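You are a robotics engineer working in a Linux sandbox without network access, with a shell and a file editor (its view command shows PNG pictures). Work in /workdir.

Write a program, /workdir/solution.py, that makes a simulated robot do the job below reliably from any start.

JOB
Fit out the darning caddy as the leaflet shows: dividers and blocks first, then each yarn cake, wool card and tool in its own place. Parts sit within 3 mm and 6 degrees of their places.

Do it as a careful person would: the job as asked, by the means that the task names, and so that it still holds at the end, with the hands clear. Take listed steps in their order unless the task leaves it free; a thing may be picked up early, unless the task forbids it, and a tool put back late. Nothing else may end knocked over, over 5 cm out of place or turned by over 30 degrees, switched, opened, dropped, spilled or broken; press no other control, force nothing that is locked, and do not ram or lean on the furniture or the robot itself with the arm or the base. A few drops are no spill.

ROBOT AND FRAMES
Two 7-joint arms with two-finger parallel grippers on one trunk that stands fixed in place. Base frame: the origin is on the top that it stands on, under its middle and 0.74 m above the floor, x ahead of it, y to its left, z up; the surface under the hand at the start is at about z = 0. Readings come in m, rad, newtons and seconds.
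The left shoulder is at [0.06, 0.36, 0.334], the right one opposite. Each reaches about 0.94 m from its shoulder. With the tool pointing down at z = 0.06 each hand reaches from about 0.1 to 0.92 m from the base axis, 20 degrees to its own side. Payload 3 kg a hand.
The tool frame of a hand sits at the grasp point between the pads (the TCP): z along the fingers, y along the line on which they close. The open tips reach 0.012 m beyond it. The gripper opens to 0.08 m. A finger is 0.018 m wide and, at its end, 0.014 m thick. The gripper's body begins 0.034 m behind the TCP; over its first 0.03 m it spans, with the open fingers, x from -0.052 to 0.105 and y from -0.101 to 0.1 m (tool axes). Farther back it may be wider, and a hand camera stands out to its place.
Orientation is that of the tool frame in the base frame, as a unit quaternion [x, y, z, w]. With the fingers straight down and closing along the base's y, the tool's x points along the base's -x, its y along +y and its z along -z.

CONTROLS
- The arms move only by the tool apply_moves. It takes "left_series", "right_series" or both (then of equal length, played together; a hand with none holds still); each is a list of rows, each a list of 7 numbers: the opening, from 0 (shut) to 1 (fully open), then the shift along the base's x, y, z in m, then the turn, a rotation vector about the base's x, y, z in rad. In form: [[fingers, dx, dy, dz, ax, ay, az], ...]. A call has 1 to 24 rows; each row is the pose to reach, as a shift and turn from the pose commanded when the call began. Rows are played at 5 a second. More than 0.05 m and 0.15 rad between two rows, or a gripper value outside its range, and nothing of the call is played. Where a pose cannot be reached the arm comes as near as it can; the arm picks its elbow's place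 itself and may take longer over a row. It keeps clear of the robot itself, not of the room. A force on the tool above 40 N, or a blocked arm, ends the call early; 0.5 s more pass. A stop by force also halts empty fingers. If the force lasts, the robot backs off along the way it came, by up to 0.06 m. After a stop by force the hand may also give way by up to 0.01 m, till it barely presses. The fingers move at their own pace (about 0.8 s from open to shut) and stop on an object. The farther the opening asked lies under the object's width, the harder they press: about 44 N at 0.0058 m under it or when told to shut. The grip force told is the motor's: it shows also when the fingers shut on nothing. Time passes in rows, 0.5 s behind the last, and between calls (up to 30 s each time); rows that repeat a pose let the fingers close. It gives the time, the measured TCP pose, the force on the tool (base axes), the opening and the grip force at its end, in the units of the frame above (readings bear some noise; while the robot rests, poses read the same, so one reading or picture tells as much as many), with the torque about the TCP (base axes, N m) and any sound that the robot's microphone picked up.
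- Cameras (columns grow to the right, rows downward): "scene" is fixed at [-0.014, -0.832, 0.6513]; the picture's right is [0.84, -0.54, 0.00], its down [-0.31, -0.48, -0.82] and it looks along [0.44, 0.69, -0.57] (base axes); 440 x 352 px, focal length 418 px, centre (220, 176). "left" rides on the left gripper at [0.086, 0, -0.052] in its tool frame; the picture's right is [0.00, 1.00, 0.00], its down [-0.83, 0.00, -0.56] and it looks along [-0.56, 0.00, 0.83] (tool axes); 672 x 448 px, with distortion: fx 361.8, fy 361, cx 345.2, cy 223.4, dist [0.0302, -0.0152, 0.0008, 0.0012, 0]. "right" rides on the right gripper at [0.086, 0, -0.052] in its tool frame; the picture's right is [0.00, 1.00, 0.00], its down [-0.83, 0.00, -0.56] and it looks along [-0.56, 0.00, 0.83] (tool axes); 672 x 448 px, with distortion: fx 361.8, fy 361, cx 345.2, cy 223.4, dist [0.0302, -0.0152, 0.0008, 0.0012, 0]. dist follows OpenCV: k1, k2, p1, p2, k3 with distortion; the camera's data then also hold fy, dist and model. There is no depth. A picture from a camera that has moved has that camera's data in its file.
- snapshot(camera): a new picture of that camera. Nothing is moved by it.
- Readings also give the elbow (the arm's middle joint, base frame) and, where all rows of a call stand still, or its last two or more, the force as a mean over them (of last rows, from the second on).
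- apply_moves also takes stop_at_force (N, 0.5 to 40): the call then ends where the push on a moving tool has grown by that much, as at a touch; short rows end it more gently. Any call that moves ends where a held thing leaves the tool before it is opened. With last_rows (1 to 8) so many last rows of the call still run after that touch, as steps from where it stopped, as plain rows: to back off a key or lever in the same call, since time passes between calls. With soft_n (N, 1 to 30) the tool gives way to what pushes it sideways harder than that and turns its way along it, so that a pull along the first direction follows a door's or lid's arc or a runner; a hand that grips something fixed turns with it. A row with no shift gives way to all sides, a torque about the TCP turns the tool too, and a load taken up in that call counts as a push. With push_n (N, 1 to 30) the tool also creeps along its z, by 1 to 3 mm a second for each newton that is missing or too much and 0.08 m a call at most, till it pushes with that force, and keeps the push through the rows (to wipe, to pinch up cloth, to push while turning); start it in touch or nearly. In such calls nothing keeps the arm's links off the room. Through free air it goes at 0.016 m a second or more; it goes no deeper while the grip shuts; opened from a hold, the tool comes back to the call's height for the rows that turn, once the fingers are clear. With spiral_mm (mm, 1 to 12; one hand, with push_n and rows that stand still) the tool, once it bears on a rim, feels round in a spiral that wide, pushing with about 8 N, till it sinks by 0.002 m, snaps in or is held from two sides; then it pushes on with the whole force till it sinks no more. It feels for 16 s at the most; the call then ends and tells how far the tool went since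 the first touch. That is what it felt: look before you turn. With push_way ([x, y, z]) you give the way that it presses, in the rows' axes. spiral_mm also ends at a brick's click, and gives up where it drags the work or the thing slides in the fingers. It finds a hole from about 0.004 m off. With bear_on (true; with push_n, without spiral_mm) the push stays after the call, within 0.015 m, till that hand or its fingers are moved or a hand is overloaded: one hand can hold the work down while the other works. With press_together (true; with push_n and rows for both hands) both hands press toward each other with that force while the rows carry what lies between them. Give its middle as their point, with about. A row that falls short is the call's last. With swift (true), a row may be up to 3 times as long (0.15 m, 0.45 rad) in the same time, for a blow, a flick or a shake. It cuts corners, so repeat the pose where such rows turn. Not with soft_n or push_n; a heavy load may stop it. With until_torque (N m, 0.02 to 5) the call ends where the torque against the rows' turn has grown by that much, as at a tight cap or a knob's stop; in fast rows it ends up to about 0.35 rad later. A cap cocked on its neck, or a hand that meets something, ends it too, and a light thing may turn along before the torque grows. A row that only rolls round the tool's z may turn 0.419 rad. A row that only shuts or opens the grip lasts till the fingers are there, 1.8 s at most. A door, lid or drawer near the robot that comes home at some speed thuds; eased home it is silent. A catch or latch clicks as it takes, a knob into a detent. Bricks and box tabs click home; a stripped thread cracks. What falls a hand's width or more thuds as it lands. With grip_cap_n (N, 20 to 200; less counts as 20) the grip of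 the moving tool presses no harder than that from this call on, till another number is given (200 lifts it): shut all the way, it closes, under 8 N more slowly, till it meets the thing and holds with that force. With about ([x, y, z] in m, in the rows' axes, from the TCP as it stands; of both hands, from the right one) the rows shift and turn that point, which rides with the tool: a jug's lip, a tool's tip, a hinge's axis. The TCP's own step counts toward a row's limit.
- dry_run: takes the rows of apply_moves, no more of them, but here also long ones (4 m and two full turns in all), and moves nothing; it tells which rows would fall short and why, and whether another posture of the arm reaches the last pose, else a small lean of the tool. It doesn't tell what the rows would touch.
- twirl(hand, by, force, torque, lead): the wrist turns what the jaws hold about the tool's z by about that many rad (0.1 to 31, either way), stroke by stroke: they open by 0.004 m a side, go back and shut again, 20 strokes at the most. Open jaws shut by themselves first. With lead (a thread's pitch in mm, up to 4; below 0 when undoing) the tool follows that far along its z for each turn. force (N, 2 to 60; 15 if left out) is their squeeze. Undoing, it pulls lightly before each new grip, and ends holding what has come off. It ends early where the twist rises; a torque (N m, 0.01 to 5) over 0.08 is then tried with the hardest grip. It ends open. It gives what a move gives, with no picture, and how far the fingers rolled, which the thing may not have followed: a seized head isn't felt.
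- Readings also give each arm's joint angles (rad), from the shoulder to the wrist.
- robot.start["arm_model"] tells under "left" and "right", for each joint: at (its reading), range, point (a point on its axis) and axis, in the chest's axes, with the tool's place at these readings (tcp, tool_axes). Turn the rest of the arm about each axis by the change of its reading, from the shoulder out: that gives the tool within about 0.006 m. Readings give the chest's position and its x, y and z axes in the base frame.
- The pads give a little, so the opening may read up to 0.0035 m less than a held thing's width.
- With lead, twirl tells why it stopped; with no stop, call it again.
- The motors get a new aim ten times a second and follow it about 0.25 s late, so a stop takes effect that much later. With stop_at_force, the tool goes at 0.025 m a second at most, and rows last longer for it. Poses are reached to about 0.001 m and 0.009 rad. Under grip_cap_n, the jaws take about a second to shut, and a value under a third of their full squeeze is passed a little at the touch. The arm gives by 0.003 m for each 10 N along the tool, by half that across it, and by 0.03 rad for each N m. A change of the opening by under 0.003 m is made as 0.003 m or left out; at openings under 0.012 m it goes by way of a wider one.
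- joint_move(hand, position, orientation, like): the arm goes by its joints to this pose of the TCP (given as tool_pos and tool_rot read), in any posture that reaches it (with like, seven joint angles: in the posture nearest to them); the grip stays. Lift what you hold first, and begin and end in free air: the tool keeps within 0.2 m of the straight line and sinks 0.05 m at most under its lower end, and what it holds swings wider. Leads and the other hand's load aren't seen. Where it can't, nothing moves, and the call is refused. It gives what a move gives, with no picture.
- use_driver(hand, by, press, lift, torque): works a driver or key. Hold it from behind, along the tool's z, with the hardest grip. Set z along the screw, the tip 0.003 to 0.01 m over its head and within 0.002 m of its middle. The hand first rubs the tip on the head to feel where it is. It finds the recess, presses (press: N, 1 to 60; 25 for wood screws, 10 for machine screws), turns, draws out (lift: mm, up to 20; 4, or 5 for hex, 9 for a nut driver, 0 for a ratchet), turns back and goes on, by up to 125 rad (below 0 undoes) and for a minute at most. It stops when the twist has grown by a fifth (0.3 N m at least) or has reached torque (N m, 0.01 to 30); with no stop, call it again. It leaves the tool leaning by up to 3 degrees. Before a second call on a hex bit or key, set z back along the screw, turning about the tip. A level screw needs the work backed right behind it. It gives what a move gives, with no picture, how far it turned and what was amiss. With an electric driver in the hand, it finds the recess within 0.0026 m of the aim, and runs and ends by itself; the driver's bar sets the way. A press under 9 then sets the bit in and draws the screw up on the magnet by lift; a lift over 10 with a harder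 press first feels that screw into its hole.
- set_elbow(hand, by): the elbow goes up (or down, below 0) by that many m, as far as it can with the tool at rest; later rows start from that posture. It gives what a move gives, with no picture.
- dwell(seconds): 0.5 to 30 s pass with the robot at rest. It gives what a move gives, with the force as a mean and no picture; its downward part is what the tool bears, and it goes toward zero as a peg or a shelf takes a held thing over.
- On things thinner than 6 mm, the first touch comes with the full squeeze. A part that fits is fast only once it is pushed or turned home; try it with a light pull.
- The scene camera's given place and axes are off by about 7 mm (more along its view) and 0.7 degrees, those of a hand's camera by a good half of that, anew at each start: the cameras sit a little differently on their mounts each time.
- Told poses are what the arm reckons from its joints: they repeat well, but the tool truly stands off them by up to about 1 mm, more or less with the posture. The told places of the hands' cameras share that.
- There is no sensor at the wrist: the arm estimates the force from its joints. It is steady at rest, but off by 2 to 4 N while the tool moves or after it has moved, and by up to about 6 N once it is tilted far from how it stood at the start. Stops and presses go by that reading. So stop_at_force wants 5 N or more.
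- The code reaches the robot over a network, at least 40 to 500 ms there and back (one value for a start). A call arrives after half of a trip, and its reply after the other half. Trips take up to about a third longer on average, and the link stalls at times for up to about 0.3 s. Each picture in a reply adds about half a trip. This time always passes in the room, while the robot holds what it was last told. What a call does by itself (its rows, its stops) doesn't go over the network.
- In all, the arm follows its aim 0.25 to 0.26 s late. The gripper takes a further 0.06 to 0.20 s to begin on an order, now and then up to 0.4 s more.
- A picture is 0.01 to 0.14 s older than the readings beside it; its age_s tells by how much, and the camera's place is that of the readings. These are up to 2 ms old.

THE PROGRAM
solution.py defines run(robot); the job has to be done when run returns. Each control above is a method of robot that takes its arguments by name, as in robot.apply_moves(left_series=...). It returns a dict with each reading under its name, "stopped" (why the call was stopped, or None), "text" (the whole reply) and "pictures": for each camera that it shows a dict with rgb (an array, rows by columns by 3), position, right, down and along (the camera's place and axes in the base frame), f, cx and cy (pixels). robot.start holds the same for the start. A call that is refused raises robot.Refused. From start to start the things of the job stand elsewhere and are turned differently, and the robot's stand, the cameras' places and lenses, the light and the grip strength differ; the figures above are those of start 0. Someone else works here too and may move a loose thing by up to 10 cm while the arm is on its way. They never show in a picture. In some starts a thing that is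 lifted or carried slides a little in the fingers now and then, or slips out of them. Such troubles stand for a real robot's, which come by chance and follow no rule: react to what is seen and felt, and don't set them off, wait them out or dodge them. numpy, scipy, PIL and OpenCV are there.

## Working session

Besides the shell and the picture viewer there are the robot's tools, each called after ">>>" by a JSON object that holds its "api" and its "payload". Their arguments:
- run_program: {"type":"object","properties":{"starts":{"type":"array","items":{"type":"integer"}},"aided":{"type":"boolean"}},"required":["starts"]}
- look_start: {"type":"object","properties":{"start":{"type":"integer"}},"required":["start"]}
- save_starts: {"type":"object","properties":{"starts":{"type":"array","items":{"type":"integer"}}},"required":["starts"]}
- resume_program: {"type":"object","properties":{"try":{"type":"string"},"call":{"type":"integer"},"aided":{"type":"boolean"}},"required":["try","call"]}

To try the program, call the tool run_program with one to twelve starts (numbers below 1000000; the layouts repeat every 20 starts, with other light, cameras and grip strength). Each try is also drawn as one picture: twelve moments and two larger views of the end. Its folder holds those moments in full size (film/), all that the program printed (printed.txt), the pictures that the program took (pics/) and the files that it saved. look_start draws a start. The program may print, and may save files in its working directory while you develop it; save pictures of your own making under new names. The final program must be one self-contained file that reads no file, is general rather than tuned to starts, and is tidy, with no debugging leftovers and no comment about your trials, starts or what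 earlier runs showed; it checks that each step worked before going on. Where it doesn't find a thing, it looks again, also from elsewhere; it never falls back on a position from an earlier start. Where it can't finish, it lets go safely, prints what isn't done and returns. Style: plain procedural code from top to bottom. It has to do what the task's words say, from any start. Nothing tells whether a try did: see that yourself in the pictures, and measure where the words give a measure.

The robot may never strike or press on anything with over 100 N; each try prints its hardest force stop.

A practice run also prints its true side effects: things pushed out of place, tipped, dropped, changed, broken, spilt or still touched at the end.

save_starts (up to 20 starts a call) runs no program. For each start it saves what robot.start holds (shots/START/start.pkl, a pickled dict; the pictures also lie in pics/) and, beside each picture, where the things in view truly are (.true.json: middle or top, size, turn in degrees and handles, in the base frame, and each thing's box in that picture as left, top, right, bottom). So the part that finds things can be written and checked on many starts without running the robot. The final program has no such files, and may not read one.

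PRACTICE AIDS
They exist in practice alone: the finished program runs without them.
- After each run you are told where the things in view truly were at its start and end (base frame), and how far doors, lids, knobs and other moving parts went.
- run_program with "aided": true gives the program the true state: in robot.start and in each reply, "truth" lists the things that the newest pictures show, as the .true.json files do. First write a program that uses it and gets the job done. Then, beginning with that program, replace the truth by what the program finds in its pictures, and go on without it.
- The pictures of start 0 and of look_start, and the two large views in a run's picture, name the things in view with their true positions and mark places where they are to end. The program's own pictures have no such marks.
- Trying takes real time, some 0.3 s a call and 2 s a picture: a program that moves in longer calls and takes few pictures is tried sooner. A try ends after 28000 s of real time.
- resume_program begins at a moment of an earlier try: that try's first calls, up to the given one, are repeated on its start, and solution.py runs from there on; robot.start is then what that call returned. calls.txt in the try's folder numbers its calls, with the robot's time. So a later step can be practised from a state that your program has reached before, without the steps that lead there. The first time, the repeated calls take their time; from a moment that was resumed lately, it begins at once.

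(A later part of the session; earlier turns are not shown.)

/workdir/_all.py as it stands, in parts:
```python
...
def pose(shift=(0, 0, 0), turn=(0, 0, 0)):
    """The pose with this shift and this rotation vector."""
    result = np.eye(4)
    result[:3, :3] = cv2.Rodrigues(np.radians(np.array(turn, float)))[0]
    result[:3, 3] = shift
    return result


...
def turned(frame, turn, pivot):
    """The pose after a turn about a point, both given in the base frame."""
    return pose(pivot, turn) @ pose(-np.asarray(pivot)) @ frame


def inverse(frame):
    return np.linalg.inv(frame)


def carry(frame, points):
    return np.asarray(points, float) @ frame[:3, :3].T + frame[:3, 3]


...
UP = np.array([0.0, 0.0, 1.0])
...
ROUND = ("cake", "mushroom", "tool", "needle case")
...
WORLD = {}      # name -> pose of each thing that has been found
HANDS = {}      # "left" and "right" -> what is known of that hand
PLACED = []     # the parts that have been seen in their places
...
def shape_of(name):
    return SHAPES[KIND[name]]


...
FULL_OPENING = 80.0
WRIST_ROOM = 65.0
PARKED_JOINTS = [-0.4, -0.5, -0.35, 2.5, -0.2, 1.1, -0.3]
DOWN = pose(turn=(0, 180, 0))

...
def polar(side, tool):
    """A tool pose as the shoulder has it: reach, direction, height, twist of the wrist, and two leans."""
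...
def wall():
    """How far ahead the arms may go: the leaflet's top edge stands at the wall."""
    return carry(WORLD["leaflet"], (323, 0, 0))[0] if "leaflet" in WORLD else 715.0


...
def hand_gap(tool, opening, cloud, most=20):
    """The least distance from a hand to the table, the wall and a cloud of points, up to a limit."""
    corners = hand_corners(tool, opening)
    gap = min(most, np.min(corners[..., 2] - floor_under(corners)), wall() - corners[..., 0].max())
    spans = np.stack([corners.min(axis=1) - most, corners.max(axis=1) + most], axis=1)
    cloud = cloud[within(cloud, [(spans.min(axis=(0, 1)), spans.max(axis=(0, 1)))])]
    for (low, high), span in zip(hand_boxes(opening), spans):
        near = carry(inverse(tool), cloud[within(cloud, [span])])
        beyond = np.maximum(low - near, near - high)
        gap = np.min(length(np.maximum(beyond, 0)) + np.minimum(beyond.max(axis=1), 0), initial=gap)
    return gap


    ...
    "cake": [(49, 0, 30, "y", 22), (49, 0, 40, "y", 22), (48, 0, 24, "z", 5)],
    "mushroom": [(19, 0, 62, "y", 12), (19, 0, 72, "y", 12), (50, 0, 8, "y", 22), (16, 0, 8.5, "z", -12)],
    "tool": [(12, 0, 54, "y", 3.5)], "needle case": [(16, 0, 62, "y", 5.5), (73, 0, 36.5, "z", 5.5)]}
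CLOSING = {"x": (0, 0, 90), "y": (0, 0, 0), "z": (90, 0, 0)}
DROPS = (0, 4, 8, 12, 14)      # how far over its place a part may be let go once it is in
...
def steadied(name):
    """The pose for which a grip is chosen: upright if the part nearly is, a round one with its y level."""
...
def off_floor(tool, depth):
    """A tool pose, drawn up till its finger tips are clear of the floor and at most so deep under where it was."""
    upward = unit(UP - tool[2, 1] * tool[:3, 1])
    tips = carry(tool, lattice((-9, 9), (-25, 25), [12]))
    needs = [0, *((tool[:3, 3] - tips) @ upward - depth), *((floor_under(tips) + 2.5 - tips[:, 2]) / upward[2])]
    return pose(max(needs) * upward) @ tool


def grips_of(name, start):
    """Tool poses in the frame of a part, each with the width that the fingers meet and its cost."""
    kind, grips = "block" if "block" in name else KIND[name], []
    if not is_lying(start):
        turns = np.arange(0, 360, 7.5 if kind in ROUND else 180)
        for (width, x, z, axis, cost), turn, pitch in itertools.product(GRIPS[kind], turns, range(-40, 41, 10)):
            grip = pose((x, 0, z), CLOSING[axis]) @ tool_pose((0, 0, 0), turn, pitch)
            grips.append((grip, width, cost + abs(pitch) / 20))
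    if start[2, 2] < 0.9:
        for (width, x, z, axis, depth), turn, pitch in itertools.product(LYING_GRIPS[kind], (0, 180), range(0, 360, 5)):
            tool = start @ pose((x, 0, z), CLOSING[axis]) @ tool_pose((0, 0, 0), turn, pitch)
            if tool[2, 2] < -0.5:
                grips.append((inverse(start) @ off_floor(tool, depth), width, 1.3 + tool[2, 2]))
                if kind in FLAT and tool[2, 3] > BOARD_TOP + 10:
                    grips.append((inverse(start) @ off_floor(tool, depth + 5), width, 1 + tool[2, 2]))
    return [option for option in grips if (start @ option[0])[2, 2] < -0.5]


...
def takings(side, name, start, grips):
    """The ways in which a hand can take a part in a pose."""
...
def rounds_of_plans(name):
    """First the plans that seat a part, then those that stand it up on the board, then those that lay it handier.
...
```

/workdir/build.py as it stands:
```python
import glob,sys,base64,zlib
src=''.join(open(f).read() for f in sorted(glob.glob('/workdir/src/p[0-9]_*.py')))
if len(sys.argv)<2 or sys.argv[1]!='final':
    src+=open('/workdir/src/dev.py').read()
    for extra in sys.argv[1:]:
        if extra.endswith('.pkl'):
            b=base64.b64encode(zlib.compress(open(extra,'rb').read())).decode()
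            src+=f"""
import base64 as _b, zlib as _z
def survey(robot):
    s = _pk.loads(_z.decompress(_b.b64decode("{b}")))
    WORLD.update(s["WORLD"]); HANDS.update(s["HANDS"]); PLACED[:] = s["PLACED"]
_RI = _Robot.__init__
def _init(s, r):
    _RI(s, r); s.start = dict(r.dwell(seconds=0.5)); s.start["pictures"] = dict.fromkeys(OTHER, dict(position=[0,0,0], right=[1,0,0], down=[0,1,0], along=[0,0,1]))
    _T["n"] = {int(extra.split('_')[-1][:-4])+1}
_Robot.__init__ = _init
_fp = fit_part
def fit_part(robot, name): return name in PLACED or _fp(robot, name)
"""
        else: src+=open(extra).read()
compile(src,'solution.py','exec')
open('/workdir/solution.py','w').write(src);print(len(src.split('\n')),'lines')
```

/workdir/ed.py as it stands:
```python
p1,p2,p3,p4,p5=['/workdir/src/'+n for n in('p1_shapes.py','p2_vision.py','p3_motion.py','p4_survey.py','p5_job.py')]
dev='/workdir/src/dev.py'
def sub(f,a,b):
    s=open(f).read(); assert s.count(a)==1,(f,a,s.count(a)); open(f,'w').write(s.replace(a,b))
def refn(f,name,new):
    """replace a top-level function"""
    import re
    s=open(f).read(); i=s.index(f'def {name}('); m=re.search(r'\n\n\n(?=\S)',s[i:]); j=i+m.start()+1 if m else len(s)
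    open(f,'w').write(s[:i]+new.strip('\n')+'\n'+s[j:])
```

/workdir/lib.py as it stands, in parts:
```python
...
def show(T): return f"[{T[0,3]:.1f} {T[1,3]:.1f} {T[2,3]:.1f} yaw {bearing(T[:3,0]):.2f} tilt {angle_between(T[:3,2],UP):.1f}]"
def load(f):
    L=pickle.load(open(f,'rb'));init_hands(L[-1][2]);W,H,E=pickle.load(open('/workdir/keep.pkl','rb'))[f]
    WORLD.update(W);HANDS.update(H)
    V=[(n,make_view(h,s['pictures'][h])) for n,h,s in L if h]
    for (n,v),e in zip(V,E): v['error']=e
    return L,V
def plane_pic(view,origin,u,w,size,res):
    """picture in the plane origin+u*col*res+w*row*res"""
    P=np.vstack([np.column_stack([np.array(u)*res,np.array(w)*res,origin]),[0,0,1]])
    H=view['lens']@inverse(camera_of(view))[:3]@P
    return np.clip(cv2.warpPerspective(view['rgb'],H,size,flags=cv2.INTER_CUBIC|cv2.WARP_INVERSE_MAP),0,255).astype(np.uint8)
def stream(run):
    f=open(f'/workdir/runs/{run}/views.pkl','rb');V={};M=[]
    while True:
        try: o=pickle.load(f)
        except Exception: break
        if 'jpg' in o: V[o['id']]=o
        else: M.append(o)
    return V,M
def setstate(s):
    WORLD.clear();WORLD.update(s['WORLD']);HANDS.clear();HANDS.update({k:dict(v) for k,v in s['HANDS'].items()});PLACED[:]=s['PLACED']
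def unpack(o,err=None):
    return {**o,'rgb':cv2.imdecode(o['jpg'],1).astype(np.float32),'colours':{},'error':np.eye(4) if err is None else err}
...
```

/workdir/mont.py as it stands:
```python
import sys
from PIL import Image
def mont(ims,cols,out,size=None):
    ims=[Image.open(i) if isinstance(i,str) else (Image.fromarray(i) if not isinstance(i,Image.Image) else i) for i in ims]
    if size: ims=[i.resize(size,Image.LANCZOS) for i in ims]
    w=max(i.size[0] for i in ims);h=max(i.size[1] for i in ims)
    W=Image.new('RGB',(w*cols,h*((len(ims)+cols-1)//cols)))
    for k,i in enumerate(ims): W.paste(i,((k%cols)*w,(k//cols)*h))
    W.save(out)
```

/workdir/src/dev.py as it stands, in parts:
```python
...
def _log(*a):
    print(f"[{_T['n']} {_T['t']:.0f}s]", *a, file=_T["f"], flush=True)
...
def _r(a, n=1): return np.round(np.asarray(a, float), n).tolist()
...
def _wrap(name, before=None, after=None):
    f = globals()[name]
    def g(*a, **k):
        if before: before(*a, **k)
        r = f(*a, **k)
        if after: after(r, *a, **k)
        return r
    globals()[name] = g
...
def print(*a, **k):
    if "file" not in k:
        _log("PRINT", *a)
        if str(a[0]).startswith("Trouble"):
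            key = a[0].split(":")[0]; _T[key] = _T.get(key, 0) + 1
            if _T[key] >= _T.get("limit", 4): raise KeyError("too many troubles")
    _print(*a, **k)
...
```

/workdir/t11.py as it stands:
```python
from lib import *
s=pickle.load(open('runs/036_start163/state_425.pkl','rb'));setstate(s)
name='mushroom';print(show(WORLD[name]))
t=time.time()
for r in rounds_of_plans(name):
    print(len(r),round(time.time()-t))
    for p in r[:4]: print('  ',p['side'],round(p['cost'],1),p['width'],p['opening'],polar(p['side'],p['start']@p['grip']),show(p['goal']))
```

```bash
cd /workdir && grep -v "  find\|joints\|meas v\|caddy check" runs/037_start163/trace.txt | cut -c1-260 | head -50
```

```text
[426 0s] PART mushroom
[428 0s] PLAN mushroom [688.3 -258.1 29.2 yaw 103.5 tilt 102.8] right cost 2.2 open 40.0 rel 30.0 drop 0 final False grip [25.4, 0.0, 8.5] pitch 90 take [638.0, 8.0, 52.0, -40.0, 13.0, -10.0] leave [599.0, 46.0, 58.0, -2.0, 12.0, -10.0]
[432 998s]   still mushroom True [689.5 -256.8 28.7 yaw 103.4 tilt 102.8] v0 s=0.72
[435 1005s] PRINT Trouble with the mushroom: the fingers did not close on the mushroom.
[468 1079s] NOTE confirm mushroom True [700.0, -296.0, 20.0] tilt 104 
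[468 1079s] NOTE again mushroom True [700.0, -296.0, 20.0] tilt 104 
[470 1079s] PLAN mushroom [692.1 -256.1 29.3 yaw 89.3 tilt 103.5] right cost 2.3 open 40.0 rel 30.0 drop 0 final False grip [26.7, -0.0, 8.5] pitch 90 take [641.0, 8.0, 53.0, -44.0, 14.0, -25.0] leave [599.0, 46.0, 59.0, -3.0, 12.0, -25.0]
[474 1121s]   still mushroom True [693.3 -254.9 28.4 yaw 87.6 tilt 103.1] v10 s=0.69
[477 1128s] PRINT Trouble with the mushroom: the fingers did not close on the mushroom.
[505 1184s] NOTE confirm mushroom True [728.0, -294.0, 19.0] tilt 98 
[505 1184s] NOTE again mushroom True [728.0, -294.0, 19.0] tilt 98 
[507 1184s] PLAN mushroom [740.9 -254.3 24.7 yaw 60.4 tilt 98.4] right cost 3.3 open 40.0 rel 30.0 drop 0 final False grip [27.0, 0.0, 8.5] pitch 90 take [684.0, 8.0, 50.0, -74.0, 9.0, -40.0] leave [599.0, 46.0, 60.0, -5.0, 13.0, -39.0]
[510 1222s]   still mushroom True [741.0 -254.8 26.7 yaw 66.6 tilt 102.0] v19 s=0.57
[514 1231s]   took op 16.2
[518 1241s]   grasp v20 s=0.25 moved [-1.9, 2.6, -2.6] [3.5, -5.2, -1.3]
[521 1251s]   reply apply_moves stopped in row 5 (right hand): the force on the tool changed by as much as was asked; the commanded pose now lies on the row's line, as far along as the tool got
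[526 1258s]   reply dry_run left hand would fall short: row 22, 23, 24 (row 22: the arm would meet the other arm; short by 0.004 m and 0.0 rad; no clear posture reaches the last pose from here; it does with the tool turned by [-0.524, 0.0, 0.087] rad about the
[527 1258s]   reply dry_run left hand would fall short: row 22, 23, 24 (row 22: the arm would meet the other arm; short by 0.004 m and 0.0 rad; no clear posture reaches the last pose from here; it does with the tool turned by [-0.506, 0.14, 0.087] rad about th
[528 1258s]   reply dry_run left hand would fall short: row 23, 24 (row 23: the arm would meet the other arm; short by 0.023 m and 0.0 rad; no clear posture reaches the last pose from here; it does with the tool turned by [-0.506, -0.14, 0.087] rad about the b
[544 1296s] NOTE confirm mushroom True [505.0, 69.0, 26.0] tilt 95 
[546 1296s] PLAN mushroom [462.9 70.4 29.9 yaw 25.1 tilt 94.9] left cost 2.4 open 43.0 rel 33.0 drop 0 final False grip [2.9, 0.0, 71.8] pitch 65 take [557.0, -32.0, 27.0, 74.0, 0.0, 30.0] leave [469.0, 1.0, 83.0, -16.0, -0.0, -50.0]
[550 1338s]   still mushroom True [463.0 71.2 31.4 yaw 15.2 tilt 97.0] v24 s=0.67
[554 1347s]   took op 18.4
[558 1357s]   grasp v25 s=0.28 moved [4.1, -0.8, 1.5] [-0.2, -2.9, -0.3]
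[561 1367s]   reply apply_moves stopped in row 5 (left hand): the force on the tool changed by as much as was asked; the commanded pose now lies on the row's line, as far along as the tool got
[577 1395s] NOTE confirm mushroom True [520.0, 385.0, 51.0] tilt 0 
[579 1395s] PLAN mushroom [519.9 385.5 9.0 yaw -1.9 tilt 0.0] left cost 0.2 open 43.0 rel 33.0 drop 0 final True grip [0.0, 0.0, 66.0] pitch 0 take [461.0, 3.0, 75.0, 2.0, 0.0, -0.0] leave [392.0, -48.0, 85.0, -82.0, 0.0, -0.0]
[582 1412s]   still mushroom True [519.9 385.9 9.3 yaw -1.9 tilt 0.0] v29 s=0.67
[586 1422s]   took op 18.599999999999998
[586 1422s]   rim 21
[596 1445s]   watcher [417.0, -92.0, 235.0] [38.0, -0.0, -25.0]
[598 1445s]   grasp v32 s=0.77 moved [1.2, 0.8, 1.7] [-0.1, -1.1, 0.0]
[608 1464s]   reply apply_moves stopped in row 10 (left hand): the force on the tool changed by as much as was asked; the commanded pose now lies on the row's line, as far along as the tool got
[608 1464s]   sunk True 0 1.4 F [-0.8, 1.0, 2.3]
[614 1471s] DONE mushroom cpu 205
[614 1471s] PART green card
[619 1484s] PLAN green card [474.8 -184.7 13.0 yaw 89.1 tilt 2.2] right cost 0.6 open 27.0 rel 17.0 drop 0 final True grip [0.0, 0.0, 64.0] pitch 0 take [450.0, 23.0, 77.0, 21.0, 0.0, -0.0] leave [563.0, 60.0, 105.0, -15.0, 0.0, 0.0]
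[622 1490s]   still green card True [477.5 -182.0 11.9 yaw 88.9 tilt 5.4] v40 s=0.70
[626 1499s]   took op 2.2
[626 1499s]   rim 20
[635 1522s]   watcher [522.0, 82.0, 259.0] [-119.0, 0.0, -25.0]
[637 1522s]   grasp v43 s=0.68 moved [-0.6, -0.4, 1.4] [0.0, 0.4, 0.2]
[647 1540s]   sunk True 0 0.5 F [-1.4, -1.0, 3.8]
[653 1547s] DONE green card cpu 211
[653 1547s] Traceback (most recent call last):
  File "solution.py", line 2108, in run
    _run(_Robot(robot))
    ~~~~^^^^^^^^^^^^^^^
  File "solution.py", line 2030, in run
    fit_all(robot)
```

```bash
cd /workdir && python3 - <<'E'
from ed import *
sub(p5,'(16, 0, 8.5, "z", -12)','(14.5, 0, 8.5, "z", -11.3)')
open(dev,'a').write('''_wrap("set_fingers", after=lambda r, robot, side, opening, **k: opening == 0 and _log("  shut", round(HANDS[side]["opening"], 1), _r(HANDS[side]["force"])))
''')
E
cat > one.py <<'E'
_fp1 = fit_part
def fit_part(robot, name):
    todo = name not in PLACED
    r = _fp1(robot, name)
    if todo: raise KeyError("enough")
    return r
E
python3 build.py runs/036_start163/state_425.pkl one.py
```

```text
2147 lines
```

>>> {"api": "resume_program", "payload": {"try": "036_start163", "call": 425}}

```text
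start 163: the program ran to its end; ended at 1386 s after 140 calls; force stops 0; side effects: dc mushroom is still touched; picture: runs/038_start163/film.png
truly, at the start (base frame, m): long divider middle [0.378, 0.36, 0.039], turned -90.0 degrees; short divider middle [0.34, 0.36, 0.038], turned -90.0 degrees; short divider middle [0.302, 0.36, 0.038], turned -90.0 degrees; yarn cake middle [0.555, 0.321, 0.033], turned 91.0 degrees; yarn cake middle [0.551, 0.444, 0.033], turned 167.0 degrees; yarn cake middle [0.473, 0.22, 0.033], turned 91.0 degrees; slotted block middle [0.511, 0.102, 0.031], turned 164.0 degrees; drilled block middle [0.489, 0.012, 0.031], turned 21.0 degrees; small darning mushroom middle [0.642, -0.204, 0.017], turned 68.0 degrees; darning wool card middle [0.473, -0.251, 0.044], turned -90.0 degrees; darning wool card middle [0.473, -0.119, 0.044], turned -90.0 degrees; darning wool card middle [0.473, -0.185, 0.044], turned -90.0 degrees; short loom pick middle [0.345, -0.236, 0.058], turned -90.0 degrees; short crochet hook middle [0.345, -0.104, 0.058], turned -90.0 degrees; latch hook middle [0.345, -0.192, 0.058], turned -90.0 degrees; needle case middle [0.345, -0.148, 0.05], turned -90.0 degrees
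truly, at the end (base frame, m): long divider middle [0.355, 0.07, 0.043], turned -90.0 degrees; short divider middle [0.355, 0.1, 0.042], turned -180.0 degrees; short divider middle [0.355, 0.04, 0.042], turned 0.0 degrees; yarn cake middle [0.387, 0.13, 0.041], turned -6.0 degrees; yarn cake middle [0.387, 0.069, 0.041], turned -170.0 degrees; yarn cake middle [0.387, 0.01, 0.041], turned 120.0 degrees; slotted block middle [0.323, 0.129, 0.039], turned -90.0 degrees; drilled block middle [0.323, 0.009, 0.039], turned -90.0 degrees; small darning mushroom middle [0.508, 0.072, 0.026], turned -90.0 degrees; darning wool card middle [0.473, -0.251, 0.044], turned -90.0 degrees; darning wool card middle [0.473, -0.119, 0.044], turned -90.0 degrees; darning wool card middle [0.473, -0.185, 0.044], turned -90.0 degrees; short loom pick middle [0.345, -0.236, 0.058], turned -90.0 degrees; short crochet hook middle [0.345, -0.104, 0.058], turned -90.0 degrees; latch hook middle [0.345, -0.192, 0.058], turned -90.0 degrees; needle case middle [0.345, -0.148, 0.05], turned -90.0 degrees
Trouble with the mushroom: the mushroom slipped out of the fingers.
Trouble with the mushroom: the fingers did not close on the mushroom.
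Trouble with the mushroom: the mushroom is not where it was.
ble with the {name}: {error}.")
    ~~~~~^^^^^^^^^^^^^^^^^^^^^^^^^^^^^^^^^^^^^^
  File "solution.py", line 2103, in print
    if _T[key] >= _T.get("limit", 4): raise KeyError("too many troubles")
                                      ^^^^^^^^^^^^^^^^^^^^^^^^^^^^^^^^^^^
KeyError: 'too many troubles'
```

```bash
cd /workdir && grep -v "  find\|joints\|meas v\|caddy check\|reply" runs/038_start163/trace.txt | cut -c1-230 | head -30
```

```text
[426 0s] PART mushroom
[428 0s] PLAN mushroom [688.3 -258.1 29.2 yaw 103.5 tilt 102.8] right cost 2.2 open 38.5 rel 28.5 drop 0 final False grip [24.7, -0.0, 8.5] pitch 90 take [638.0, 8.0, 51.0, -40.0, 13.0, -10.0] leave [599.0, 46.0, 57.0, -2.0, 12.0,
[432 998s]   still mushroom True [689.8 -256.6 28.3 yaw 101.0 tilt 102.6] v0 s=0.71
[435 1005s]   shut 12.0 [-0.7, -1.3, 8.4]
[436 1006s] PRINT Trouble with the mushroom: the mushroom slipped out of the fingers.
[469 1080s] NOTE confirm mushroom True [700.0, -295.0, 19.0] tilt 104 
[469 1080s] NOTE again mushroom True [700.0, -295.0, 19.0] tilt 104 
[471 1080s] PLAN mushroom [692.0 -255.0 29.4 yaw 99.6 tilt 103.9] right cost 2.3 open 38.5 rel 28.5 drop 0 final False grip [26.0, -0.0, 8.5] pitch 90 take [641.0, 8.0, 53.0, -45.0, 14.0, -24.0] leave [599.0, 46.0, 59.0, -3.0, 12.
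[475 1122s]   still mushroom True [691.6 -254.2 28.9 yaw 102.1 tilt 103.6] v10 s=0.68
[478 1129s]   shut 10.9 [-3.1, -1.5, 9.7]
[478 1129s] PRINT Trouble with the mushroom: the fingers did not close on the mushroom.
[511 1203s] NOTE confirm mushroom True [707.0, -294.0, 21.0] tilt 96 
[511 1203s] NOTE again mushroom True [707.0, -294.0, 21.0] tilt 96 
[513 1203s] PLAN mushroom [708.9 -252.0 26.0 yaw 95.2 tilt 96.3] right cost 2.9 open 38.5 rel 28.5 drop 0 final False grip [26.3, 0.0, 8.5] pitch 90 take [656.0, 8.0, 51.0, -58.0, 7.0, -40.0] leave [599.0, 46.0, 59.0, -5.0, 13.0, 
[517 1246s]   still mushroom False [708.9 -252.0 26.0 yaw 95.2 tilt 96.3] v20 s=0.11
[517 1246s] PRINT Trouble with the mushroom: the mushroom is not where it was.
[549 1320s] NOTE confirm mushroom True [707.0, -294.0, 22.0] tilt 97 
[549 1320s] NOTE again mushroom True [707.0, -294.0, 22.0] tilt 97 
[551 1320s] PLAN mushroom [708.5 -252.4 26.6 yaw 115.6 tilt 96.6] right cost 3.2 open 38.5 rel 28.5 drop 0 final False grip [24.7, 0.0, 8.5] pitch 90 take [655.0, 8.0, 50.0, -56.0, 7.0, -10.0] leave [599.0, 46.0, 57.0, -2.0, 12.0,
[555 1361s]   still mushroom True [709.8 -249.1 26.5 yaw 115.2 tilt 98.1] v30 s=0.54
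[558 1368s]   shut 15.8 [-1.3, -0.4, 1.4]
[559 1370s]   took op 15.8
[563 1379s]   grasp v31 s=0.21 moved [-0.6, 2.9, -3.0] [0.2, -2.8, -2.3]
[565 1386s] PRINT Trouble with the mushroom: the mushroom slipped out of the fingers.
[565 1386s] Traceback (most recent call last):
  File "solution.py", line 2002, in fit_part
    move_part(robot, name)
    ~~~~~~~~~^^^^^^^^^^^^^
  File "solution.py", line 1956, in move_part
    set_down(robot, name, plan["goal"])
```

```bash
cd /workdir && python3 - <<'E'
from ed import *
sub(p5,'(14.5, 0, 8.5, "z", -11.3)','(16, 0, 9.5, "z", -9.6)')
E
python3 t11.py | head -4; python3 build.py runs/036_start163/state_425.pkl one.py
```

```text
[688.3 -258.1 29.2 yaw 103.50 tilt 102.8]
0 2
187 37
   right 2.2 16 40.0 [637.8    7.93  49.46 -40.29  12.89  -9.83] [464.5 69.1 35.1 yaw 0.00 tilt 102.0]
2147 lines
```

>>> {"api": "resume_program", "payload": {"try": "036_start163", "call": 425}}

```text
start 163: the program ran to its end; ended at 1435 s after 159 calls; force stops 0; side effects: none; picture: runs/039_start163/film.png
truly, at the start (base frame, m): long divider middle [0.378, 0.36, 0.039], turned -90.0 degrees; short divider middle [0.34, 0.36, 0.038], turned -90.0 degrees; short divider middle [0.302, 0.36, 0.038], turned -90.0 degrees; yarn cake middle [0.555, 0.321, 0.033], turned 91.0 degrees; yarn cake middle [0.551, 0.444, 0.033], turned 167.0 degrees; yarn cake middle [0.473, 0.22, 0.033], turned 91.0 degrees; slotted block middle [0.511, 0.102, 0.031], turned 164.0 degrees; drilled block middle [0.489, 0.012, 0.031], turned 21.0 degrees; small darning mushroom middle [0.642, -0.204, 0.017], turned 68.0 degrees; darning wool card middle [0.473, -0.251, 0.044], turned -90.0 degrees; darning wool card middle [0.473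, -0.119, 0.044], turned -90.0 degrees; darning wool card middle [0.473, -0.185, 0.044], turned -90.0 degrees; short loom pick middle [0.345, -0.236, 0.058], turned -90.0 degrees; short crochet hook middle [0.345, -0.104, 0.058], turned -90.0 degrees; latch hook middle [0.345, -0.192, 0.058], turned -90.0 degrees; needle case middle [0.345, -0.148, 0.05], turned -90.0 degrees
truly, at the end (base frame, m): long divider middle [0.355, 0.07, 0.043], turned -90.0 degrees; short divider middle [0.355, 0.1, 0.042], turned -180.0 degrees; short divider middle [0.355, 0.04, 0.042], turned 0.0 degrees; yarn cake middle [0.387, 0.13, 0.041], turned -6.0 degrees; yarn cake middle [0.387, 0.069, 0.041], turned -170.0 degrees; yarn cake middle [0.387, 0.01, 0.041], turned 120.0 degrees; slotted block middle [0.323, 0.129, 0.039], turned -90.0 degrees; drilled block middle [0.323, 0.009, 0.039], turned -90.0 degrees; darning wool card middle [0.473, -0.251, 0.044], turned -90.0 degrees; darning wool card middle [0.473, -0.119, 0.044], turned -90.0 degrees; darning wool card middle [0.473, -0.185, 0.044], turned -90.0 degrees; short loom pick middle [0.345, -0.236, 0.058], turned -90.0 degrees; short crochet hook middle [0.345, -0.104, 0.058], turned -90.0 degrees; latch hook middle [0.345, -0.192, 0.058], turned -90.0 degrees; needle case middle [0.345, -0.148, 0.05], turned -90.0 degrees; darning caddy middle [0.355, 0.07, 0.028], turned -90.0 degrees
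Trouble with the mushroom: the mushroom slipped out of the fingers.
Trouble with the mushroom: the right hand was stopped: stopped in row 2 (right hand): the held thing left the tool; the commanded pose is now the measured one.
Trouble with the mushroom: the mushroom is not where it was.
ble with the {name}: {error}.")
    ~~~~~^^^^^^^^^^^^^^^^^^^^^^^^^^^^^^^^^^^^^^
  File "solution.py", line 2103, in print
    if _T[key] >= _T.get("limit", 4): raise KeyError("too many troubles")
                                      ^^^^^^^^^^^^^^^^^^^^^^^^^^^^^^^^^^^
KeyError: 'too many troubles'
```

```bash
cd /workdir && grep -v "  find\|joints\|meas v\|caddy check\|reply" runs/039_start163/trace.txt | cut -c1-230 | head -30
```

```text
[426 0s] PART mushroom
[428 0s] PLAN mushroom [688.3 -258.1 29.2 yaw 103.5 tilt 102.8] right cost 2.2 open 40.0 rel 30.0 drop 0 final False grip [23.0, 0.0, 9.5] pitch 90 take [638.0, 8.0, 49.0, -40.0, 13.0, -10.0] leave [599.0, 46.0, 56.0, -2.0, 12.0, 
[432 998s]   still mushroom True [689.3 -257.1 29.1 yaw 106.0 tilt 103.3] v0 s=0.70
[435 1005s]   shut 16.6 [-1.1, -1.1, 2.1]
[436 1007s] PRINT Trouble with the mushroom: the mushroom slipped out of the fingers.
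[469 1082s] NOTE confirm mushroom True [723.0, -296.0, 18.0] tilt 99 
[469 1082s] NOTE again mushroom True [723.0, -296.0, 18.0] tilt 99 
[471 1082s] PLAN mushroom [728.8 -254.9 24.8 yaw 75.1 tilt 99.5] right cost 2.3 open 40.0 rel 30.0 drop 0 final False grip [24.3, 0.0, 9.5] pitch 90 take [673.0, 8.0, 47.0, -63.0, 10.0, -25.0] leave [600.0, 46.0, 57.0, -3.0, 12.0,
[475 1125s]   still mushroom True [730.2 -254.3 24.8 yaw 79.0 tilt 100.7] v10 s=0.50
[479 1134s] PRINT Trouble with the mushroom: the right hand was stopped: stopped in row 2 (right hand): the held thing left the tool; the commanded pose is now the measured one.
[529 1262s] NOTE confirm mushroom True [752.0, -305.0, 79.0] tilt 33 
[529 1262s] NOTE again mushroom True [752.0, -305.0, 79.0] tilt 33 
[531 1262s] PLAN mushroom [729.8 -300.8 44.0 yaw -25.2 tilt 32.7] right cost 5.8 open 74.0 rel 64.0 drop 0 final False grip [0.0, -0.0, 8.0] pitch 70 take [677.0, 5.0, 51.0, -61.0, -0.0, -37.0] leave [656.0, 62.0, 33.0, -77.0, -0.
[535 1302s]   still mushroom False [729.8 -300.8 44.0 yaw -25.2 tilt 32.7] v25 s=0.00
[535 1302s] PRINT Trouble with the mushroom: the mushroom is not where it was.
[584 1434s] NOTE confirm mushroom True [761.0, -305.0, 22.0] tilt 95 
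[584 1434s] NOTE again mushroom True [761.0, -305.0, 22.0] tilt 95 
[584 1434s] PRINT Trouble with the mushroom: neither hand can take the mushroom as it lies.
[584 1434s] Traceback (most recent call last):
  File "solution.py", line 2002, in fit_part
    move_part(robot, name)
    ~~~~~~~~~^^^^^^^^^^^^^
  File "solution.py", line 1947, in move_part
    MISSES.append(choose_plan(robot, name))
                  ~~~~~~~~~~~^^^^^^^^^^^^^
  File "solution.py", line 2061, in g
    r = f(*a, **k)
  File "solution.py", line 1676, in choose_plan
    raise RuntimeError(f"neither hand can take the {name} as it lies")
RuntimeError: neither hand can take the mushroom as it lies
```

```bash
cd /workdir && cat > t12.py <<'E'
from lib import *
V,M=stream('036_start163');setstate(M[-1])
out=[]
for vid,z in ((118,0),(118,-740),(119,0),(120,0)):
    v=unpack(V[vid])
    im=plane_pic(v,(1000,0 if z==0 else -500,z),(0,-1,0),(-1,0,0),(800,500),1.0)
    for x in range(600,1000,50):
        cv2.line(im,(0,1000-x),(30,1000-x),(0,255,0),1);cv2.putText(im,str(x),(32,1004-x),0,0.4,(0,255,0))
    out.append(im)
mont(out,2,'v/a.png',(800,500))
E
python3 t12.py
```

```text
(no output)
```

View /workdir/v/a.png

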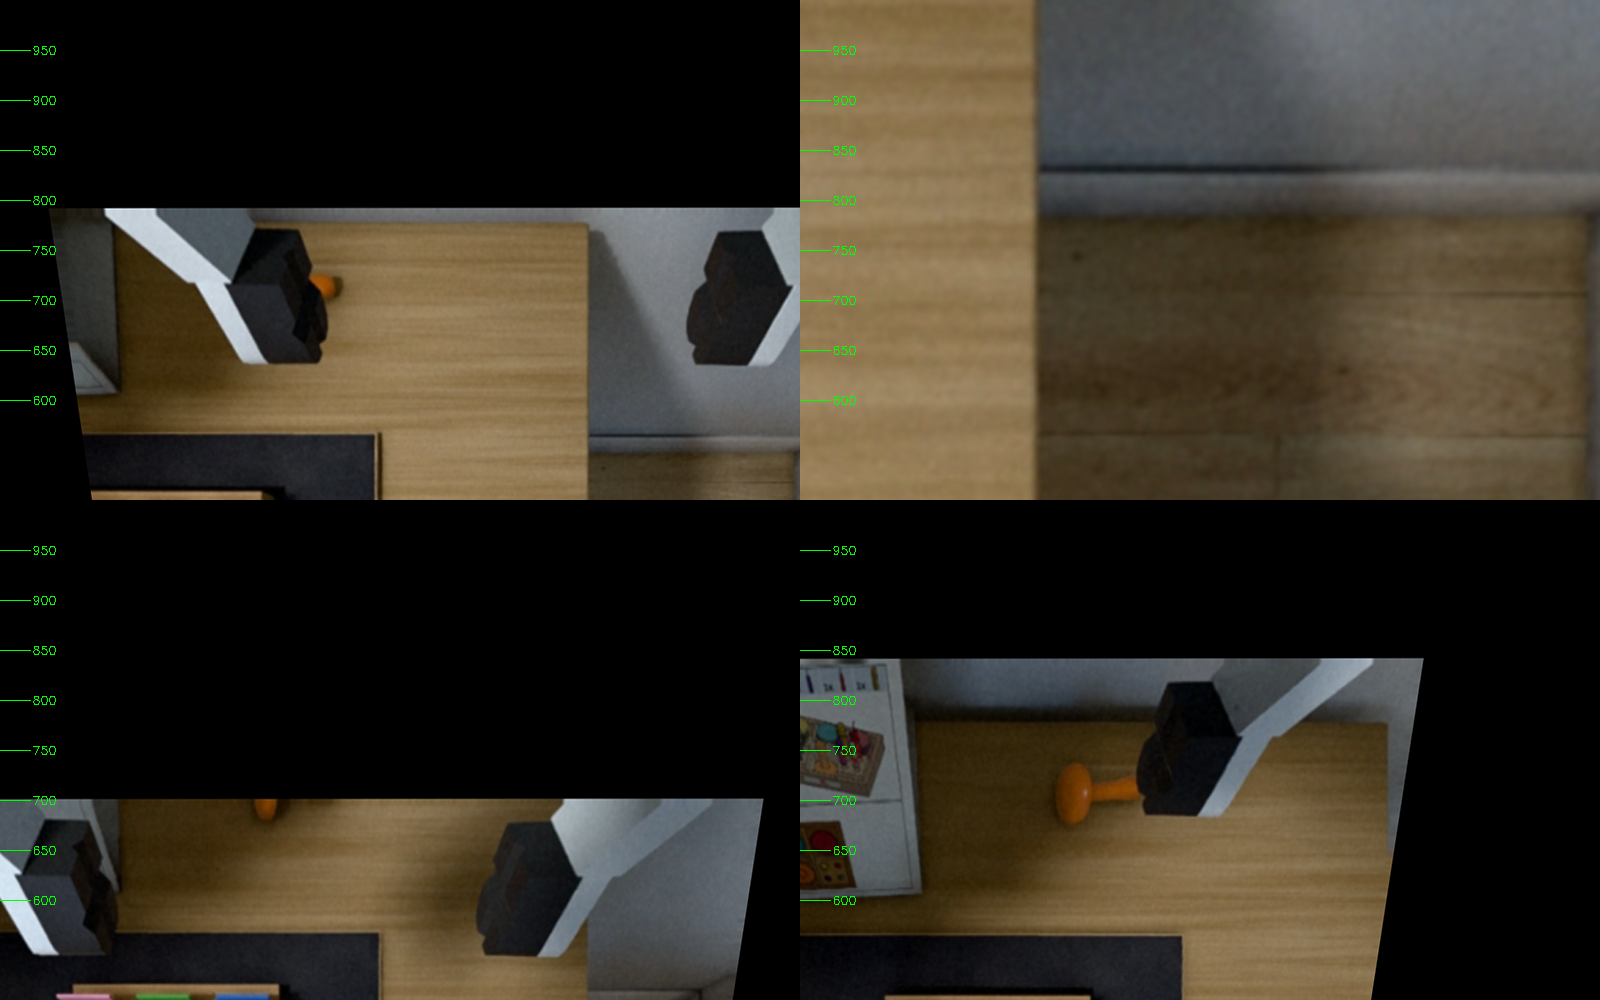

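```bash
cd /workdir && cat > t12.py <<'E'
from lib import *
out=[]
for run in sorted(glob.glob('runs/036*')+glob.glob('runs/035*')[2:]+glob.glob('runs/030*')+glob.glob('runs/031*')[:4]):
    V,M=stream(run[5:]);setstate(next(m for m in M if m['tag']=='survey'));w=wall()
    v=unpack(V[3]);row=[]
    for y0,z in ((-330,0),(-700,-740)):
        im=plane_pic(v,(w+110,y0,z),(0,-2 if z==0 else -4,0),(-1,0,0),(130,200),1.0)
        for x in (0,20,40): cv2.line(im,(0,110-x),(15 if x else 30,110-x),(0,255,0),1)
        row.append(im)
    im=np.hstack(row);cv2.putText(im,f"{run[-3:]} {w:.0f}",(2,195),0,0.5,(255,0,0));out.append(im)
mont(out,6,'v/a.png',(260,200))
E
python3 t12.py
```

```text
(no output)
```

View /workdir/v/a.png

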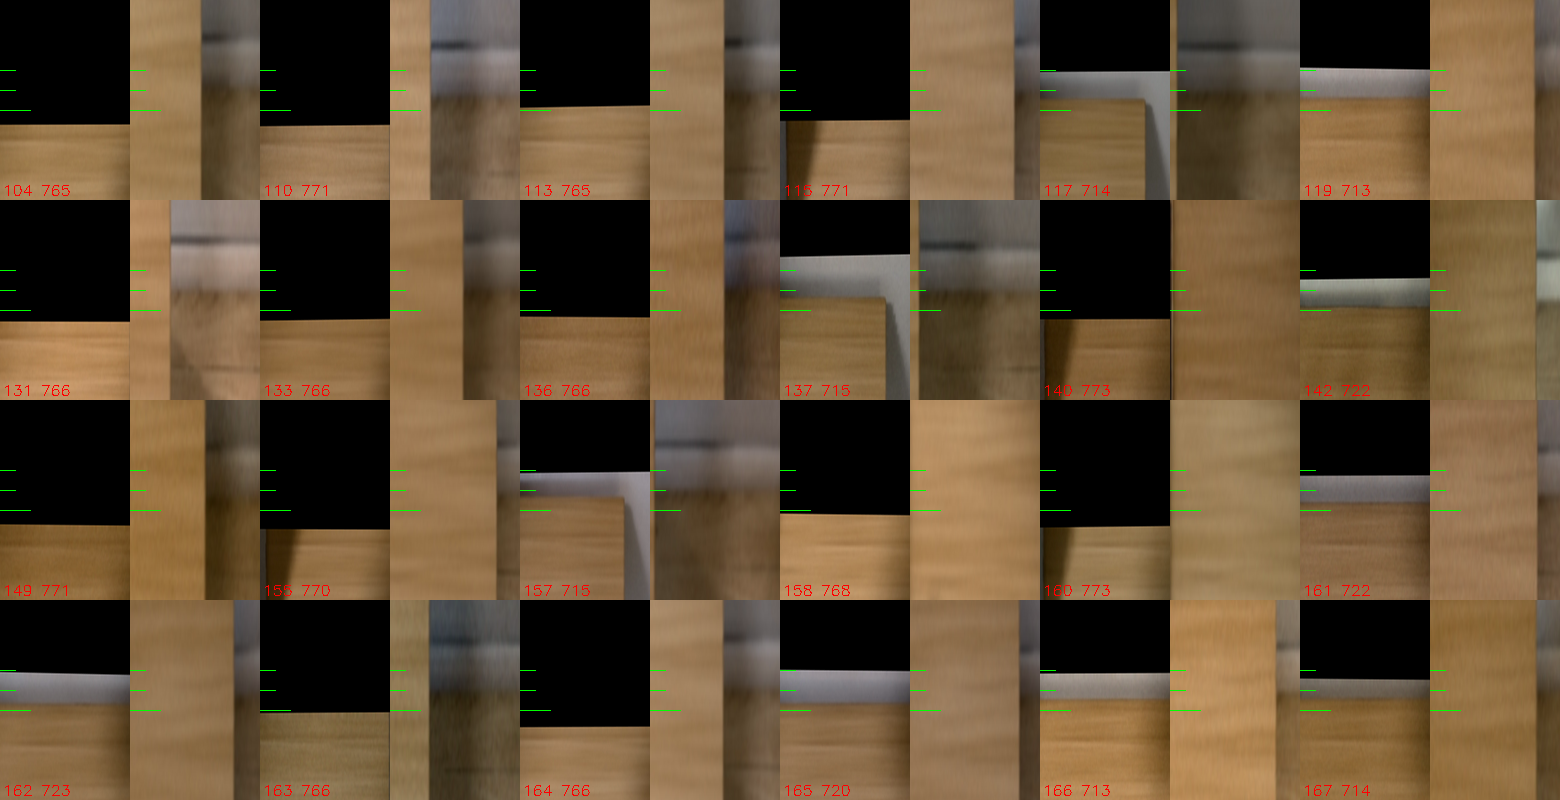

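```bash
cd /workdir && python3 - <<'E'
from ed import *
sub(p5,''', (16, 0, 9.5, "z", -9.6)],''',''',
                 (50, 0, 8, "y+", 8), (50, 0, 8, "y-", 8)],''')
sub(p5,''', (73, 0, 36.5, "z", 5.5)]''',''']''')
sub(p5,'''"z": (90, 0, 0)}''','''"z": (90, 0, 0), "y+": (0, 0, 25), "y-": (0, 0, -25)}''')
sub(p5,'''                grips.append((inverse(start) @ off_floor(tool, depth), width, 1.3 + tool[2, 2]))''','''                cost = 1.3 + tool[2, 2] + 4 * abs(tool[2, 1]) * (kind in ROUND)
                grips.append((inverse(start) @ off_floor(tool, depth), width, cost))''')
sub(p3,'''    """How far ahead the arms may go: the leaflet's top edge stands at the wall."""''','''    """How far ahead the arms may go: to the leaflet's top edge, which stands near the wall."""''')
sub(p3,'''wall() - corners[..., 0].max())''','''wall() + WALL_GAP - corners[..., 0].max())''')
sub(p3,'''WRIST_ROOM = 65.0
''','''WRIST_ROOM = 65.0
WALL_GAP = 22.0      # from the leaflet's top edge to the wall; only a hand may go into that
''')
E
cat > t11.py <<'E'
from lib import *
s=pickle.load(open('runs/036_start163/state_425.pkl','rb'));setstate(s)
name='mushroom';print(show(WORLD[name]));W=WORLD[name]
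for dx in (0,15,30,45):
  for yaw in (0,30,60,120,150,180):
    WORLD[name]=pose((dx,0,0))@turned(W,yaw*UP,W[:3,3])
    if carry(WORLD[name],shape_of(name)['cloud'])[:,0].max()>780: continue
    r=next(rounds_of_plans(name))
    print(dx,yaw,len(r),*[(p['side'],round(p['cost'],1),p['width'],p['opening'],np.round(polar(p['side'],p['start']@p['grip']))) for p in r[:1]])
E
python3 t11.py
```

```text
[688.3 -258.1 29.2 yaw 103.50 tilt 102.8]
0 0 0
0 30 0
0 60 0
0 120 0
0 150 0
0 180 0
15 0 0
15 30 0
15 120 0
15 150 0
15 180 0
30 0 0
30 30 0
30 150 0
30 180 0
45 0 0
45 150 0
45 180 0
```

```bash
cd /workdir && cat > t11.py <<'E'
from lib import *
s=pickle.load(open('runs/036_start163/state_425.pkl','rb'));setstate(s)
name='mushroom';print(show(WORLD[name]));W=WORLD[name]
for dx in (0,15,30,45):
  for yaw in (0,30,60,120,150,180):
    WORLD[name]=pose((dx,0,0))@turned(W,yaw*UP,W[:3,3])
    if carry(WORLD[name],shape_of(name)['cloud'])[:,0].max()>780: continue
    st=steadied(name)
    r=sorted([t for s in HANDS for t in takings(s,name,st,grips_of(name,st))],key=lambda t:t['cost'])
    print(dx,yaw,len(r),*[(p['side'],round(p['cost'],1),p['width'],p['opening'],np.round(polar(p['side'],p['start']@p['grip']))) for p in r[:1]])
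E
python3 t11.py
```

```text
[688.3 -258.1 29.2 yaw 103.50 tilt 102.8]
0 0 26 ('right', np.float64(3.8), 50, 57.0, array([635.,   9.,  31.,  44., -24.,   1.]))
0 30 30 ('right', np.float64(0.5), 50, 74.0, array([641.,   9.,  27.,  80.,  -0.,  12.]))
0 60 25 ('right', np.float64(0.5), 50, 74.0, array([644.,   9.,  27., -70.,  -0.,  -2.]))
0 120 20 ('right', np.float64(0.3), 50, 74.0, array([643.,  10.,  27., -11.,  -0., -12.]))
0 150 19 ('right', np.float64(3.8), 50, 57.0, array([638.,  10.,  32.,  24., -24.,   4.]))
0 180 25 ('right', np.float64(1.0), 19, 43.0, array([635.,  15.,  16.,  44.,  -0.,  -7.]))
15 0 17 ('right', np.float64(3.8), 50, 57.0, array([650.,   8.,  31.,  44., -24.,   1.]))
15 30 16 ('right', np.float64(1.4), 50, 74.0, array([656.,   8.,  27.,  80.,   0.,  22.]))
15 120 11 ('right', np.float64(0.4), 50, 74.0, array([658.,   9.,  27., -11.,  -0., -27.]))
15 150 17 ('right', np.float64(3.8), 50, 57.0, array([653.,  10.,  32.,  24., -24.,   4.]))
15 180 17 ('right', np.float64(3.9), 50, 57.0, array([649.,  10.,  32.,  54., -24.,   4.]))
30 0 0
30 30 4 ('right', np.float64(4.0), 50, 57.0, array([668.,   8.,  33.,  70., -25.,  20.]))
30 150 0
30 180 0
45 0 0
45 150 0
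45 180 0
```

```bash
cd /workdir && python3 build.py runs/036_start163/state_425.pkl one.py
```

```text
2150 lines
```

>>> {"api": "resume_program", "payload": {"try": "036_start163", "call": 425}}

```text
start 163: the program ran to its end; ended at 1271 s after 97 calls; force stops 0; side effects: none; picture: runs/040_start163/film.png
truly, at the start (base frame, m): long divider middle [0.378, 0.36, 0.039], turned -90.0 degrees; short divider middle [0.34, 0.36, 0.038], turned -90.0 degrees; short divider middle [0.302, 0.36, 0.038], turned -90.0 degrees; yarn cake middle [0.555, 0.321, 0.033], turned 91.0 degrees; yarn cake middle [0.551, 0.444, 0.033], turned 167.0 degrees; yarn cake middle [0.473, 0.22, 0.033], turned 91.0 degrees; slotted block middle [0.511, 0.102, 0.031], turned 164.0 degrees; drilled block middle [0.489, 0.012, 0.031], turned 21.0 degrees; small darning mushroom middle [0.642, -0.204, 0.017], turned 68.0 degrees; darning wool card middle [0.473, -0.251, 0.044], turned -90.0 degrees; darning wool card middle [0.473, -0.119, 0.044], turned -90.0 degrees; darning wool card middle [0.473, -0.185, 0.044], turned -90.0 degrees; short loom pick middle [0.345, -0.236, 0.058], turned -90.0 degrees; short crochet hook middle [0.345, -0.104, 0.058], turned -90.0 degrees; latch hook middle [0.345, -0.192, 0.058], turned -90.0 degrees; needle case middle [0.345, -0.148, 0.05], turned -90.0 degrees
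truly, at the end (base frame, m): long divider middle [0.355, 0.07, 0.043], turned -90.0 degrees; short divider middle [0.355, 0.1, 0.042], turned -180.0 degrees; short divider middle [0.355, 0.04, 0.042], turned 0.0 degrees; yarn cake middle [0.387, 0.13, 0.041], turned -6.0 degrees; yarn cake middle [0.387, 0.069, 0.041], turned -170.0 degrees; yarn cake middle [0.387, 0.01, 0.041], turned 120.0 degrees; slotted block middle [0.323, 0.129, 0.039], turned -90.0 degrees; drilled block middle [0.323, 0.009, 0.039], turned -90.0 degrees; small darning mushroom middle [0.699, -0.298, 0.017], turned -161.0 degrees; darning wool card middle [0.473, -0.251, 0.044], turned -90.0 degrees; darning wool card middle [0.473, -0.119, 0.044], turned -90.0 degrees; darning wool card middle [0.473, -0.185, 0.044], turned -90.0 degrees; short loom pick middle [0.345, -0.236, 0.058], turned -90.0 degrees; short crochet hook middle [0.345, -0.104, 0.058], turned -90.0 degrees; latch hook middle [0.345, -0.192, 0.058], turned -90.0 degrees; needle case middle [0.345, -0.148, 0.05], turned -90.0 degrees
Trouble with the mushroom: neither hand can take the mushroom as it lies.
Trouble with the mushroom: neither hand can take the mushroom as it lies.
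Trouble with the mushroom: neither hand can take the mushroom as it lies.
ble with the {name}: {error}.")
    ~~~~~^^^^^^^^^^^^^^^^^^^^^^^^^^^^^^^^^^^^^^
  File "solution.py", line 2106, in print
    if _T[key] >= _T.get("limit", 4): raise KeyError("too many troubles")
                                      ^^^^^^^^^^^^^^^^^^^^^^^^^^^^^^^^^^^
KeyError: 'too many troubles'
```

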